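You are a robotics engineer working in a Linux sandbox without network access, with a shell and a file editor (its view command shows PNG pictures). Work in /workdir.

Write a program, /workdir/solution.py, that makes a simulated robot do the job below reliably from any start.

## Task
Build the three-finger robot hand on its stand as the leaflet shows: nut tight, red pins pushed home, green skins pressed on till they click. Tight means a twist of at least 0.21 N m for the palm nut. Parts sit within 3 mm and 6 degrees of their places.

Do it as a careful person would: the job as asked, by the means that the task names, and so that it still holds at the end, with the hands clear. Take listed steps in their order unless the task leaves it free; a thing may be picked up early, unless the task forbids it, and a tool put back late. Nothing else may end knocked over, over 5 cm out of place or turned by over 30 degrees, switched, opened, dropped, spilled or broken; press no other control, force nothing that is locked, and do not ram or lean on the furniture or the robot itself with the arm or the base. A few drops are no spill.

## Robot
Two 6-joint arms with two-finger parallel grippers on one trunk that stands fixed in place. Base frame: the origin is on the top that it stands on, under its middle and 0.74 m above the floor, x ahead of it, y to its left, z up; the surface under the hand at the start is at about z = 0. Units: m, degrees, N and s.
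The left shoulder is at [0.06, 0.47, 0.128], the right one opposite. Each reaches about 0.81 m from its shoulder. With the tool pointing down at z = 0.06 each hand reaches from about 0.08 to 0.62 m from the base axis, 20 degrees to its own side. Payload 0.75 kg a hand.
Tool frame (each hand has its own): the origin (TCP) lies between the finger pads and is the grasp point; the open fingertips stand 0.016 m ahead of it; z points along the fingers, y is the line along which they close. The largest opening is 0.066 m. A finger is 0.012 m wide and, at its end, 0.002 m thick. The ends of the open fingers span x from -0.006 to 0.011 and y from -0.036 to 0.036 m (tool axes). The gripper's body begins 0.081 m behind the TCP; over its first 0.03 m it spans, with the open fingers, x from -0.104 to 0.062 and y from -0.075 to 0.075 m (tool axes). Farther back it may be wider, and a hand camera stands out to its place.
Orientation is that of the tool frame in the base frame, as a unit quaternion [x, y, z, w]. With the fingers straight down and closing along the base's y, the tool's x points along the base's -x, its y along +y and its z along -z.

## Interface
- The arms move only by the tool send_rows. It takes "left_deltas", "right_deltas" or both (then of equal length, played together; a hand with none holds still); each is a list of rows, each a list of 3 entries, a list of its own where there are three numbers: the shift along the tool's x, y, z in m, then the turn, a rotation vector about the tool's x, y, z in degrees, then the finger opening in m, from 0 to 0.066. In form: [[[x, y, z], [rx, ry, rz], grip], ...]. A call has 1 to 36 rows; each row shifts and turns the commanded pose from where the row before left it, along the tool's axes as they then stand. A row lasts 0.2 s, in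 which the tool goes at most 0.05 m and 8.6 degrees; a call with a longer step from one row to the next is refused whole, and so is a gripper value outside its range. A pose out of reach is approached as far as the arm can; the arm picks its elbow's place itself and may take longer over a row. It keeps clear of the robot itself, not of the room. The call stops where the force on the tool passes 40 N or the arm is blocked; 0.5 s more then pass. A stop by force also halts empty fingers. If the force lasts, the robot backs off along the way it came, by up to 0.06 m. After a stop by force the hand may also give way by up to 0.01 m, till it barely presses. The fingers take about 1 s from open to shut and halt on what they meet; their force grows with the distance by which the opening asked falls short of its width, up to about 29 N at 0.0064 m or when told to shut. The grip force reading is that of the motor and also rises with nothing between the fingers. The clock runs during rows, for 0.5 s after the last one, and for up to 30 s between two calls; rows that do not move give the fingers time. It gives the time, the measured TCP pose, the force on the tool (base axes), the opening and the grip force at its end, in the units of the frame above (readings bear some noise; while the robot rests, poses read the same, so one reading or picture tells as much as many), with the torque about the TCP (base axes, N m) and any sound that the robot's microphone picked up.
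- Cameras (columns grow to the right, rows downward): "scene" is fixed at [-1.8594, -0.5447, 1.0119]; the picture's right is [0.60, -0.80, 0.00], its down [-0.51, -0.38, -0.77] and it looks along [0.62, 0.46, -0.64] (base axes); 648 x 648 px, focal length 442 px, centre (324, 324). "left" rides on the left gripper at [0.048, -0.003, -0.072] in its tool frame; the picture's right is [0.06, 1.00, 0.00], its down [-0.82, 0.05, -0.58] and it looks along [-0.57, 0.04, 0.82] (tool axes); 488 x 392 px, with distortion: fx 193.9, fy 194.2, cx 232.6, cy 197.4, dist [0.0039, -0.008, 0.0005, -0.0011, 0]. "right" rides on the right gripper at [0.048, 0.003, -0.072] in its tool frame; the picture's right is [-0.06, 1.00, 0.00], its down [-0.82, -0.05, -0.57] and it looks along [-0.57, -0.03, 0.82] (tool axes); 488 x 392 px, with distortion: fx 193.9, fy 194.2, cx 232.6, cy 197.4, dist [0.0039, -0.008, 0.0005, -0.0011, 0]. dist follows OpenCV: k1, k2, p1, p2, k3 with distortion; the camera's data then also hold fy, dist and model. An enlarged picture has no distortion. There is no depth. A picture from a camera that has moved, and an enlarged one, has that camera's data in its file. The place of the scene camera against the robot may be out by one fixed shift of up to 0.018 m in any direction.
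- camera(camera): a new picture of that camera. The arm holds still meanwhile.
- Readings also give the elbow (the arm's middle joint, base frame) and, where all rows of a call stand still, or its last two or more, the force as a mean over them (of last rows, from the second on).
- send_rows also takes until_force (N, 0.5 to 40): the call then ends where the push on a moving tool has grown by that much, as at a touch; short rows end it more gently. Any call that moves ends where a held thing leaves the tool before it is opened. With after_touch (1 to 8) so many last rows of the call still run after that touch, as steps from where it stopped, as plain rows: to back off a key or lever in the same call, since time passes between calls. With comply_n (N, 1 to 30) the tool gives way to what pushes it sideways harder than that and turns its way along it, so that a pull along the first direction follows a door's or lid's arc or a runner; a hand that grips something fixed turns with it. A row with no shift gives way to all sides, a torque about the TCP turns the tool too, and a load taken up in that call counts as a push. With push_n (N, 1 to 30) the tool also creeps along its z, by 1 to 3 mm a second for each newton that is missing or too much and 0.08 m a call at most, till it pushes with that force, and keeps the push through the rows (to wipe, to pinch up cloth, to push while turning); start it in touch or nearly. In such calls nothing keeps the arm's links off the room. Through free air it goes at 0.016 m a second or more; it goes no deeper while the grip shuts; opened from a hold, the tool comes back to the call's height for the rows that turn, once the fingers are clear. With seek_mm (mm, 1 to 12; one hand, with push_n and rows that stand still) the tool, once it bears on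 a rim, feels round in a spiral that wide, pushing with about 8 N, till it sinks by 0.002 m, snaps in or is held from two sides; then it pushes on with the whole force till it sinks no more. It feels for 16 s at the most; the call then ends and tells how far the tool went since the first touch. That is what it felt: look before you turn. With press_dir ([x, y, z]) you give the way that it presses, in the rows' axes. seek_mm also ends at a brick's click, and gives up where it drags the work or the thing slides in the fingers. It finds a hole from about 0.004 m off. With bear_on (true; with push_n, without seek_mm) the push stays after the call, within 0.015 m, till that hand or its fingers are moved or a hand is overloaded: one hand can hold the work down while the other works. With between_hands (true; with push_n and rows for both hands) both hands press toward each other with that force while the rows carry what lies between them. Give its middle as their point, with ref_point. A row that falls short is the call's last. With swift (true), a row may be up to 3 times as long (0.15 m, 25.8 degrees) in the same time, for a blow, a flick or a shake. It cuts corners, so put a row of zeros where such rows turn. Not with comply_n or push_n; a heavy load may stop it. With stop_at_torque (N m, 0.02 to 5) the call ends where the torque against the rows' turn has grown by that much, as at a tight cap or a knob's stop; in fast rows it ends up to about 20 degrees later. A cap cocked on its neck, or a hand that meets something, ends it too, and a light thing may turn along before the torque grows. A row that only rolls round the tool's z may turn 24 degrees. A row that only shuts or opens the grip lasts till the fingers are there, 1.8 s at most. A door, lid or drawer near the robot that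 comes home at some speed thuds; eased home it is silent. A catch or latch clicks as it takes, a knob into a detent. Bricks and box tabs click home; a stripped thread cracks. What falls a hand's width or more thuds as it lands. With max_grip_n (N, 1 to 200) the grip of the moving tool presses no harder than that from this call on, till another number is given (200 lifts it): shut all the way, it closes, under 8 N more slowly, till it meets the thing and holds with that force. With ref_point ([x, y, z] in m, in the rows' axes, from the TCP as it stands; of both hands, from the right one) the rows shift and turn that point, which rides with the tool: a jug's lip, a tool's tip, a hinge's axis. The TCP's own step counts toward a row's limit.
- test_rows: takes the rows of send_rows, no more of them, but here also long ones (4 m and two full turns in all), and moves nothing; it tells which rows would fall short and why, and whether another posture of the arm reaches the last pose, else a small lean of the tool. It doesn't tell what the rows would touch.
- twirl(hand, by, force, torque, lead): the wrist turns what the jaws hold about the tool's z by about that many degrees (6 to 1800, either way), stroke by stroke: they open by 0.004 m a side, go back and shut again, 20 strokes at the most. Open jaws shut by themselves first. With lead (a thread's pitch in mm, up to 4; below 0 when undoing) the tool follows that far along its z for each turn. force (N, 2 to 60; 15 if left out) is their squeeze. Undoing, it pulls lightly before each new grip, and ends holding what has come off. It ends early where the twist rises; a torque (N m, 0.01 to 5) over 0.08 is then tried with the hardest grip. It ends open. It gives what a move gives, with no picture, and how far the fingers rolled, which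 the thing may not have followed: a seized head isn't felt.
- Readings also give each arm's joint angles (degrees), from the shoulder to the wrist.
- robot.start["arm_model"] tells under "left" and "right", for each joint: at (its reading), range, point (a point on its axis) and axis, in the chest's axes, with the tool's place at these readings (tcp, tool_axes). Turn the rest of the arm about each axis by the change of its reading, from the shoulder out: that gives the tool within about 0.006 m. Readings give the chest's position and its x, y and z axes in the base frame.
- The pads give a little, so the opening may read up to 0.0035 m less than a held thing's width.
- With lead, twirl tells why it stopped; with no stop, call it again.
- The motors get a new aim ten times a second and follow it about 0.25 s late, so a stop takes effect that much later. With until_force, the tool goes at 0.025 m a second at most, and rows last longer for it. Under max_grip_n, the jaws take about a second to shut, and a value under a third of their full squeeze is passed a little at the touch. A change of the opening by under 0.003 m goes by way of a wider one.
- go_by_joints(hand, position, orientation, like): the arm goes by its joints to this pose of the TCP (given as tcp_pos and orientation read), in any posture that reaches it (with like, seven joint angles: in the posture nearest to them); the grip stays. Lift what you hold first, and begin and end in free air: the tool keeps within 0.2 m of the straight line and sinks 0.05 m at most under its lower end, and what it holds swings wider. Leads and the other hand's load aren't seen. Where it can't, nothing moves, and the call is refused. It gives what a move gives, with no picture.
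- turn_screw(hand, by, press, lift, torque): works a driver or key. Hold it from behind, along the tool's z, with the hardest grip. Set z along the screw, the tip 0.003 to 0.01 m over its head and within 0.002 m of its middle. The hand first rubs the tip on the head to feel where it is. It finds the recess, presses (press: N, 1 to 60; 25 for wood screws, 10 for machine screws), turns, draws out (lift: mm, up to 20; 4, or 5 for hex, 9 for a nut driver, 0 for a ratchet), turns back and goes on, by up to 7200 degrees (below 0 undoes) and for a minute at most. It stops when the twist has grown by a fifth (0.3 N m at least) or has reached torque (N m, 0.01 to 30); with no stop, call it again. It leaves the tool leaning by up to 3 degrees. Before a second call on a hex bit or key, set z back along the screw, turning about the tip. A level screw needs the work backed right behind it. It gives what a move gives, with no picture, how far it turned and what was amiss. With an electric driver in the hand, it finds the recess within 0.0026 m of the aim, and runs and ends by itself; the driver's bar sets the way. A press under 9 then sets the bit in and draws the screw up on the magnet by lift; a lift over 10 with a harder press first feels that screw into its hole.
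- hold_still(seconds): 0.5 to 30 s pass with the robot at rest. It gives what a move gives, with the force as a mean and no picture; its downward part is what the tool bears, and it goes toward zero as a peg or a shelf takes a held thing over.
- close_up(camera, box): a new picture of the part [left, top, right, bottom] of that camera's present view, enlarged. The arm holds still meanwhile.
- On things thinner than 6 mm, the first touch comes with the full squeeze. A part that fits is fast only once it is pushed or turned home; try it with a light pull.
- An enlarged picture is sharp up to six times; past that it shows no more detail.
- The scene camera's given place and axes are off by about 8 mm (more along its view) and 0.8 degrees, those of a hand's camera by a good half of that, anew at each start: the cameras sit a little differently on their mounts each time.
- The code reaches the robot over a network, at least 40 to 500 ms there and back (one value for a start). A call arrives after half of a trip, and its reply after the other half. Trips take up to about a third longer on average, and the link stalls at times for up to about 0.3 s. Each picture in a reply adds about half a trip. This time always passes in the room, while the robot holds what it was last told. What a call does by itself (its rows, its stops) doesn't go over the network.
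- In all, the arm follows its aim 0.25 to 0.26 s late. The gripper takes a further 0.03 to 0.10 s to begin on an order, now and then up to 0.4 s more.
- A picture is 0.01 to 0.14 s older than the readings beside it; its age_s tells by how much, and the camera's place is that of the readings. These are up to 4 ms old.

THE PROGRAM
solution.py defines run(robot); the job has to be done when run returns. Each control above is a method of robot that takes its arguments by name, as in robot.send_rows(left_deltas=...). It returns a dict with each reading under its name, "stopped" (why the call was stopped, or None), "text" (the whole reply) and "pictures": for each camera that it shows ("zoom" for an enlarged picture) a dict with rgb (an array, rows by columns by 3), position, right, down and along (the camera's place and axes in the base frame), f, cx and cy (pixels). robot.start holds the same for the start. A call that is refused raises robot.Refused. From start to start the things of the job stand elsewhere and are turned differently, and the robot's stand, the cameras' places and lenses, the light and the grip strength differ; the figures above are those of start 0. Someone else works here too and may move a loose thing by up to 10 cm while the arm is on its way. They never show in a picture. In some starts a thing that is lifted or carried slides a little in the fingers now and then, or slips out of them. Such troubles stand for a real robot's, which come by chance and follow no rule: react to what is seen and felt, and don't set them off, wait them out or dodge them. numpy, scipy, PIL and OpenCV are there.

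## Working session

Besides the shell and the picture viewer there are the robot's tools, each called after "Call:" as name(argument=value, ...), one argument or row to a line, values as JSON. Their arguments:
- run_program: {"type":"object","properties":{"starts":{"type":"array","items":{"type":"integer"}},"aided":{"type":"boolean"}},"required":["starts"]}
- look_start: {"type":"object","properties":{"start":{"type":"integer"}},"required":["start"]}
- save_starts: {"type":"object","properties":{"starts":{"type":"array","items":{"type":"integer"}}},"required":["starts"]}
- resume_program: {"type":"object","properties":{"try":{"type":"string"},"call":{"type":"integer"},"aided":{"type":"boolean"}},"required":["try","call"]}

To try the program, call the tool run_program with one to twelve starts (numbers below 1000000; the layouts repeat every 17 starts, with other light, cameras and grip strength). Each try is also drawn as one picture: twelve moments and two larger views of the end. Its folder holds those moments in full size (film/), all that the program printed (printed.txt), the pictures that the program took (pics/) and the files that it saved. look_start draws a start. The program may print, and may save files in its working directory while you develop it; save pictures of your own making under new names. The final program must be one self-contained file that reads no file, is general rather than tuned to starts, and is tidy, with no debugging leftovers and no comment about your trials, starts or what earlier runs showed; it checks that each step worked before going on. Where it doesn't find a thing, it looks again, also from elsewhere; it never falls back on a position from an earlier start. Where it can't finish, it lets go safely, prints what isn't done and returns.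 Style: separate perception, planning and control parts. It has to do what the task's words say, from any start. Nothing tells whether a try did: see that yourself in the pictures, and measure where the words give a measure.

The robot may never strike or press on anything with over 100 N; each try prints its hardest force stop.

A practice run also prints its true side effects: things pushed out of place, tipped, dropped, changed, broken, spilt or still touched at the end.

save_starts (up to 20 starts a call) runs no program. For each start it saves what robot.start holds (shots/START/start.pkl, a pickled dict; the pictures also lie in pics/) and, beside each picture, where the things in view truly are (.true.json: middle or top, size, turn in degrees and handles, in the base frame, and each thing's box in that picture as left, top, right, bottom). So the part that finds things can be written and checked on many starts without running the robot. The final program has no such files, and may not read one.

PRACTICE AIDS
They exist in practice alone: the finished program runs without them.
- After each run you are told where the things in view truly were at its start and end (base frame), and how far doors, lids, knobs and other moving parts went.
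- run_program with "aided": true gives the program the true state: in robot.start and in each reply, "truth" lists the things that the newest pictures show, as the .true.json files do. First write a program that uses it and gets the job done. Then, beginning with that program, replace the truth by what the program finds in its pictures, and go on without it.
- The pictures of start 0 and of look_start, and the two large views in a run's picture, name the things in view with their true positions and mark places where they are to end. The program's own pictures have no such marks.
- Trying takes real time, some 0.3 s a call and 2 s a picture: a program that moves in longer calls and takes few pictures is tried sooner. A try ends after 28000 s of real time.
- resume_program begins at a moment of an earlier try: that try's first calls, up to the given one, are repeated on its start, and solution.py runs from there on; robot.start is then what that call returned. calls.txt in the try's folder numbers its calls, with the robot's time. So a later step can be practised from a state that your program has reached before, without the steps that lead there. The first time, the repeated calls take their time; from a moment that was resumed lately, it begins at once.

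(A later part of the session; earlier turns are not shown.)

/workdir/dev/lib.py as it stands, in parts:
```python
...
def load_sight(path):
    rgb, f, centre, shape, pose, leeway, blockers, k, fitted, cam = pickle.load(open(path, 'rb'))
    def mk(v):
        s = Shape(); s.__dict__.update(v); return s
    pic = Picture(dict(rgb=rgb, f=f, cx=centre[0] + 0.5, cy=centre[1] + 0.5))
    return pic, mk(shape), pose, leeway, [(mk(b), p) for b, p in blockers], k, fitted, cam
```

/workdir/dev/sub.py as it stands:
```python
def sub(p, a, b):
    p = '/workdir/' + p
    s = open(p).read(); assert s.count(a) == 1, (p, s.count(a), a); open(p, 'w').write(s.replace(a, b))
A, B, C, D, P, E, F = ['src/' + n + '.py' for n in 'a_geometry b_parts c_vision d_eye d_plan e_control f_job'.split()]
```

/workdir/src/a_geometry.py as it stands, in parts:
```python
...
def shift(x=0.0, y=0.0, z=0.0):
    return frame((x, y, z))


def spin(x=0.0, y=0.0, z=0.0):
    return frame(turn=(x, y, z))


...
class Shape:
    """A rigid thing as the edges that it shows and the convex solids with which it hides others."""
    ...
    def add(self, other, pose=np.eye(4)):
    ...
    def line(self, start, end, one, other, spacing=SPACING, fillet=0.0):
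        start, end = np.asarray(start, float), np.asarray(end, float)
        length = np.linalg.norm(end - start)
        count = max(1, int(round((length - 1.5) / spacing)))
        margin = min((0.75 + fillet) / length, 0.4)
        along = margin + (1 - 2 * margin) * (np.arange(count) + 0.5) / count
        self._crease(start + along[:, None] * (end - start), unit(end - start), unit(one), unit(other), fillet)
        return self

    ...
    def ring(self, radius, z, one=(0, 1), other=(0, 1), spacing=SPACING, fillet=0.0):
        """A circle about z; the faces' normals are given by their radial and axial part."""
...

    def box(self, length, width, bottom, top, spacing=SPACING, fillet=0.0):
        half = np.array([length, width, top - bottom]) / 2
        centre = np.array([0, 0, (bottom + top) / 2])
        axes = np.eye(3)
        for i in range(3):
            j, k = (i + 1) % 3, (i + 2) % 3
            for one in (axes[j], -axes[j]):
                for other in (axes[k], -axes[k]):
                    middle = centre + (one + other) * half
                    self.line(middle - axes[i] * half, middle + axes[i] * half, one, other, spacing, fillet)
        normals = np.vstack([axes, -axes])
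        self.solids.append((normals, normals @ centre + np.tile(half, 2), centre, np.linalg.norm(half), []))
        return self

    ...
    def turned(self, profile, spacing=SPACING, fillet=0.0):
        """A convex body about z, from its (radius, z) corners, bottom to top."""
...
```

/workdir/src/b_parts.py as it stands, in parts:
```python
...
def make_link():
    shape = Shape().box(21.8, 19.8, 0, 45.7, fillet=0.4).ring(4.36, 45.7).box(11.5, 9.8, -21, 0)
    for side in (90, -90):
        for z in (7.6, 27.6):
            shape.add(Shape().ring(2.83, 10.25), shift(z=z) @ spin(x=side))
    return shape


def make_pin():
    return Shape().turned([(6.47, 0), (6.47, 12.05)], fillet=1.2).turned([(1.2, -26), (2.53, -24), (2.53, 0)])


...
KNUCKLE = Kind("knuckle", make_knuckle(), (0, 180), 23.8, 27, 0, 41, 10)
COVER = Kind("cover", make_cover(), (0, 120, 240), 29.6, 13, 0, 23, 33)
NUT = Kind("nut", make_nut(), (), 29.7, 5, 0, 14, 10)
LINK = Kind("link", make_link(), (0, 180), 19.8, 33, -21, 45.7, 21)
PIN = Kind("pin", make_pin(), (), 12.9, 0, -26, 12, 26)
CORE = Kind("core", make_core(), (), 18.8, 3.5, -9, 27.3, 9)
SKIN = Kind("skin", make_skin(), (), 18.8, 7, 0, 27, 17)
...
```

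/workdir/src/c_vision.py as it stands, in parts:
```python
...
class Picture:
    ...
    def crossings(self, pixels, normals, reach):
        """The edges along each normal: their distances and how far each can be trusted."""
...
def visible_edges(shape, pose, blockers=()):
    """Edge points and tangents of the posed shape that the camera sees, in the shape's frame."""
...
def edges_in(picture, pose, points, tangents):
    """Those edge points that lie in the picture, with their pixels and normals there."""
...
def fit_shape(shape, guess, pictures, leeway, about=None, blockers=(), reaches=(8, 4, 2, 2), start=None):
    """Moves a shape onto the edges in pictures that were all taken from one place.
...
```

View /tmp/m.png

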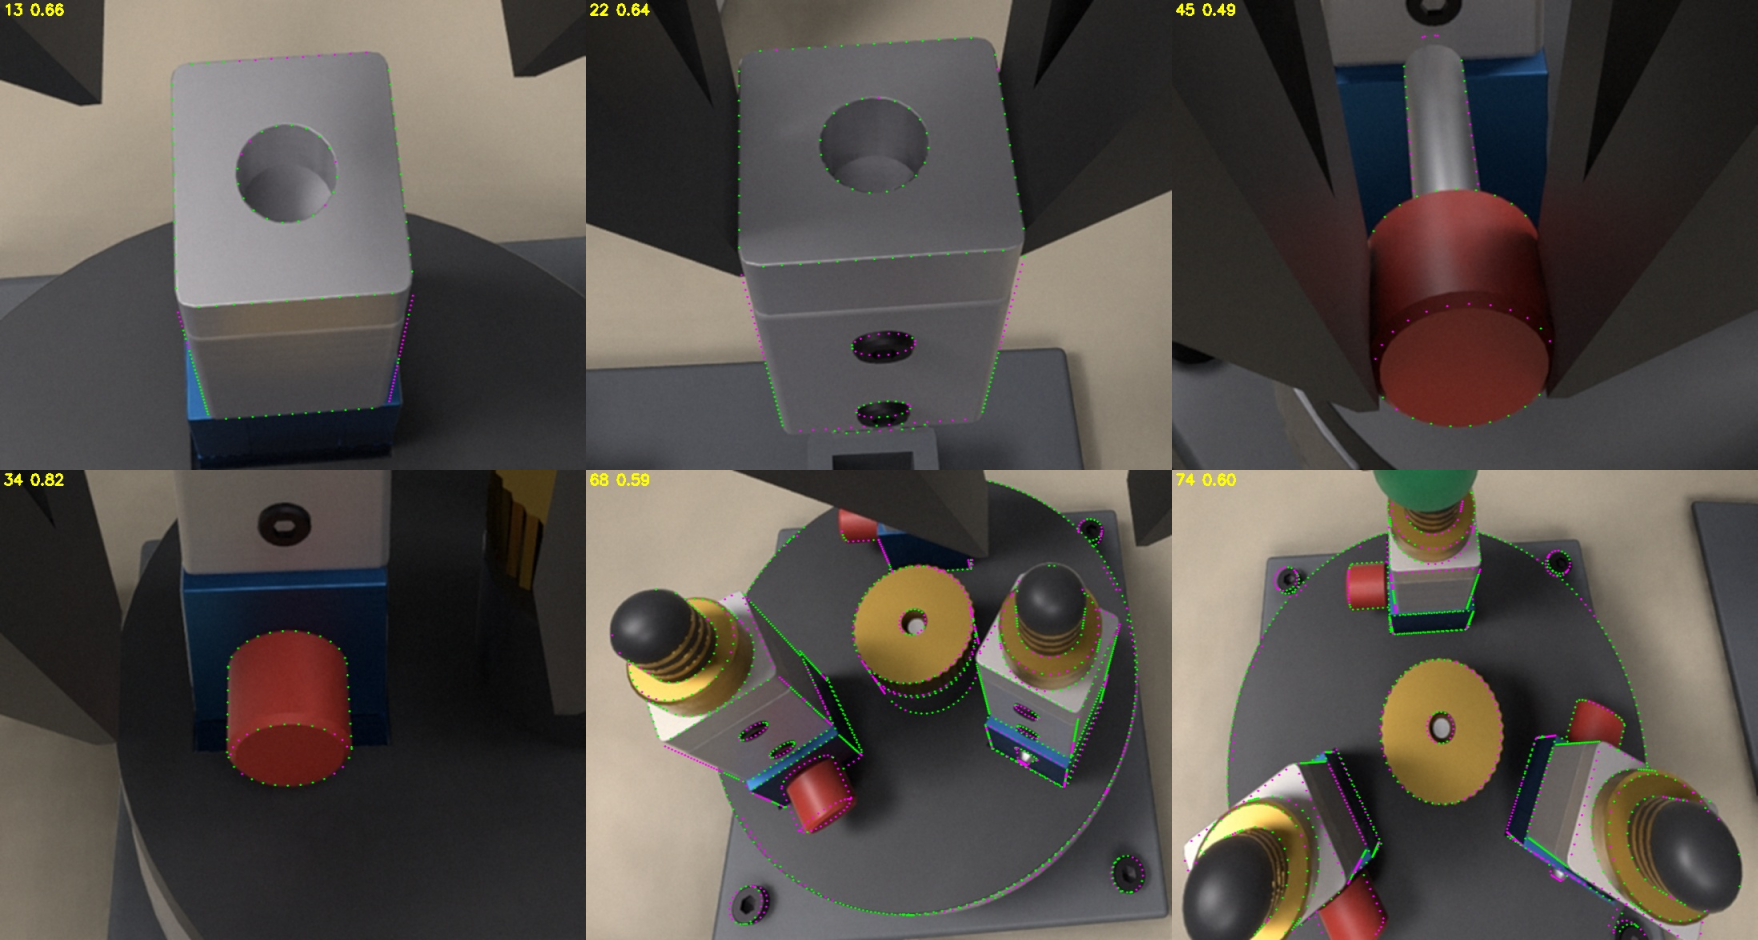

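```bash
cd /workdir && python3 - <<'E'
import sys; sys.path.insert(0,'dev')
from sub import *
sub(A,'''    def box(self, length, width, bottom, top, spacing=SPACING, fillet=0.0):
        half''','''    def box(self, length, width, bottom, top, spacing=SPACING, fillet=0.0):
        """A block whose upright edges may be rounded."""
        half''')
sub(A,'''                    middle = centre + (one + other) * half
                    self.line(middle - axes[i] * half, middle + axes[i] * half, one, other, spacing, fillet)''',
'''                    middle, reach = centre + (one + other) * half, axes[i] * (half - fillet * (i < 2))
                    self.line(middle - reach, middle + reach, one, other, spacing, fillet * (i == 2))''')
sub(A,"margin = min((0.75 + fillet) / length, 0.4)","margin = min(0.75 / length, 0.4)")
E
cat > dev/tune.py <<'E'
import sys; sys.path.insert(0,'/workdir/dev')
from lib import *
def quality(shape, s):
    pic,_,pose,leeway,blockers,k,fitted,cam = s
    f = fit_shape(shape, pose, [pic], leeway, blockers=blockers, reaches=(5,3,2), start=fitted)
    pts,px,nr = edges_in(pic,f.pose,*visible_edges(shape,f.pose,blockers))
    d,t = pic.crossings(px,nr,4)
    return (np.minimum(2*t,1)*np.exp(-0.5*(d/1.0)**2)).max(1).mean(), f
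def tune(make, p, steps, sights, rounds=3):
    p=dict(p)
    def obj(p):
        sh=make(**p); return np.mean([quality(sh,s)[0] for s in sights])
    best=obj(p); print('start',round(best,3))
    for r in range(rounds):
        for k,st in steps.items():
            for sg in (1,-1):
                moved=False
                while True:
                    q=dict(p); q[k]=round(q[k]+sg*st/1.6**r,3); v=obj(q)
                    if v>best+1e-4: best,p,moved=v,q,True
                    else: break
                if moved: break
        print(r,round(best,3),p,flush=True)
    sh=make(**p)
    print([round(quality(sh,s)[1].score,2) for s in sights])
    return p
E
cat > /tmp/t1.py <<'E'
import sys; sys.path.insert(0,'/workdir/dev')
from tune import *
S=lambda ns:[load_sight('runs/020_start1/s%03d.pkl'%n) for n in ns]
def pin(R,c,c0,r,L,rt):
    return Shape().turned([(R-c0,0),(R,c0),(R,12.05-c),(R-c,12.05)]).turned([(rt,-L),(r,-L+1),(r,0)])
def link(a,b,f,h,r,z1,z2,y,rs):
    shape = Shape().box(a, b, 0, h, fillet=f).ring(r, h).box(11.5, 9.8, -21, 0)
    for side in (90, -90):
        for z in (z1, z2):
            shape.add(Shape().ring(rs, y), shift(z=z) @ spin(x=side))
    return shape
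if sys.argv[1]=='pin':
    tune(pin,dict(R=6.47,c=.7,c0=.5,r=2.5,L=24,rt=1.8),dict(R=.08,c=.15,c0=.15,r=.08,L=.6,rt=.3),S([28,29,31,34,35,36,38,41,42,43,45,48]))
else:
    tune(link,dict(a=21.9,b=19.9,f=2,h=45.7,r=4.36,z1=7.6,z2=27.6,y=10.25,rs=2.83),dict(a=.1,b=.1,f=.4,r=.06,z1=.4,z2=.4,y=.2,rs=.15),S([7,8,10,13,14,15,17,20,21,22,24,27]))
E
(python3 /tmp/t1.py pin > /tmp/o1 2>&1 &) ; python3 /tmp/t1.py link; sleep 5; cat /tmp/o1
```

```text
start 0.716
0 0.848 {'a': 21.9, 'b': 19.9, 'f': 0.8, 'h': 45.7, 'r': 4.42, 'z1': 8.0, 'z2': 28.0, 'y': 10.25, 'rs': 2.83}
1 0.863 {'a': 21.9, 'b': 19.9, 'f': 1.05, 'h': 45.7, 'r': 4.42, 'z1': 8.25, 'z2': 28.25, 'y': 10.25, 'rs': 2.736}
2 0.866 {'a': 21.939, 'b': 19.939, 'f': 1.05, 'h': 45.7, 'r': 4.42, 'z1': 8.25, 'z2': 28.406, 'y': 10.25, 'rs': 2.736}
[np.float32(0.95), np.float32(0.91), np.float32(0.85), np.float32(0.94), np.float32(0.91), np.float32(0.83), np.float32(0.84), np.float32(0.88), np.float32(0.9), np.float32(0.85), np.float32(0.87), np.float32(0.91)]
start 0.674
0 0.825 {'R': 6.39, 'c': 0.85, 'c0': 0.95, 'r': 2.58, 'L': 24.6, 'rt': 1.8}
1 0.884 {'R': 6.49, 'c': 0.85, 'c0': 0.95, 'r': 2.63, 'L': 24.6, 'rt': 1.988}
2 0.894 {'R': 6.521, 'c': 0.791, 'c0': 0.891, 'r': 2.63, 'L': 24.834, 'rt': 1.988}
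[np.float32(0.87), np.float32(0.98), np.float32(0.96), np.float32(0.92), np.float32(0.88), np.float32(0.93), np.float32(0.96), np.float32(0.93), np.float32(0.86), np.float32(0.98), np.float32(0.95), np.float32(0.92)]
```

```bash
cd /workdir && python3 - <<'E'
import sys; sys.path.insert(0,'dev')
from sub import *
sub(B,'''Shape().box(21.8, 19.8, 0, 45.7, fillet=0.4).ring(4.36, 45.7)''','''Shape().box(21.95, 19.95, 0, 45.7, fillet=1.05).ring(4.42, 45.7)''')
sub(B,'''for z in (7.6, 27.6):
            shape.add(Shape().ring(2.83, 10.25)''','''for z in (8.25, 28.3):
            shape.add(Shape().ring(2.75, 10.25)''')
sub(B,'''    return Shape().turned([(6.47, 0), (6.47, 12.05)], fillet=1.2).turned([(1.2, -26), (2.53, -24), (2.53, 0)])''',
'''    head = Shape().turned([(5.65, 0), (6.52, 0.87), (6.52, 11.25), (5.72, 12.05)])
    return head.turned([(2, -24.8), (2.63, -23.8), (2.63, 0)])''')
sub(B,'''12.9, 0, -26, 12, 26)''','''13.0, 0, -24.8, 12, 25)''')
E
cat > /tmp/t2.py <<'E'
import sys; sys.path.insert(0,'/workdir/dev')
from tune import *
import lib
S=lambda ns,r='020_start1':[load_sight('runs/%s/s%03d.pkl'%(r,n)) for n in ns]
def whole(kz,cz,nz,lz,py,pz,oz,sz,R,br,bx,bz,n):
    st = Shape().turned([(60, 36.1), (60, 50)], spacing=2).turned([(2.85, 50), (2.85, 82.1), (2, 83.2)])
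    for k in range(4):
        st.add(Shape().turned([(br, 14), (br, bz)]), spin(z=90 * k) @ shift(bx, bx))
    st.add(COVER.shape, shift(z=cz)).add(NUT.shape, shift(z=nz))
    for k in range(3):
        f=spin(z=120*k)@shift(R)
        st.add(KNUCKLE.shape,f@shift(z=kz)).add(LINK.shape,f@shift(z=lz)).add(PIN.shape,f@shift(0,py,pz)@spin(x=-90)).add(CORE.shape,f@shift(z=oz))
        if k<n: st.add(SKIN.shape,f@shift(z=sz))
    return st
p=dict(kz=40,cz=50,nz=73,lz=81,py=11.9,pz=70.1,oz=126.7,sz=136.3,R=38,br=4.4,bx=54.1,bz=18.8)
if sys.argv[1]=='a':
    tune(lambda **k:whole(n=0,**k),p,dict(lz=.4,py=.4,pz=.4,oz=.4,R=.15,br=.15,bx=.2,bz=.5,kz=.4,nz=.4),S([68,72,74]),2)
else:
    tune(lambda **k:whole(n=1,**k),p,dict(lz=.4,py=.4,pz=.4,oz=.4,sz=.5,R=.15,br=.15,bx=.2,bz=.5,kz=.4,nz=.4),S([75,79,81]),2)
E
(python3 /tmp/t2.py a > /tmp/o1 2>&1 &) ; time python3 /tmp/t2.py b; sleep 5; cat /tmp/o1; python3 - <<'E'
import json,glob
fs=sorted(glob.glob('/workdir/runs/020_start1/pics/*.true.json'))
print(len(fs))
E
ls runs/020_start1/pics | tail -4; cat runs/020_start1/printed.txt | cut -c1-300 | tail -5
```

```text
start 0.675
0 0.701 {'kz': 38.4, 'cz': 50, 'nz': 73.4, 'lz': 80.2, 'py': 12.7, 'pz': 68.9, 'oz': 127.1, 'sz': 137.3, 'R': 37.85, 'br': 4.4, 'bx': 54.1, 'bz': 19.3}
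1 0.704 {'kz': 38.9, 'cz': 50, 'nz': 73.4, 'lz': 80.45, 'py': 12.7, 'pz': 69.15, 'oz': 127.35, 'sz': 137.3, 'R': 37.85, 'br': 4.306, 'bx': 54.1, 'bz': 19.3}
[np.float32(0.65), np.float32(0.71), np.float32(0.71)]
start 0.659
0 0.679 {'kz': 39.2, 'cz': 50, 'nz': 73, 'lz': 80.6, 'py': 12.3, 'pz': 69.7, 'oz': 127.1, 'sz': 136.3, 'R': 37.85, 'br': 4.1, 'bx': 53.9, 'bz': 18.3}
1 0.685 {'kz': 39.45, 'cz': 50, 'nz': 73, 'lz': 80.85, 'py': 12.55, 'pz': 69.95, 'oz': 127.35, 'sz': 136.3, 'R': 37.85, 'br': 4.1, 'bx': 53.9, 'bz': 18.3}
[np.float32(0.62), np.float32(0.68), np.float32(0.69)]
0
650_zoom.json
650_zoom.png
652_zoom.json
652_zoom.png
EXC Trouble('a kit or the stand is not to be seen')
real	0m15.417s
user	0m15.185s
sys	0m0.072s
```

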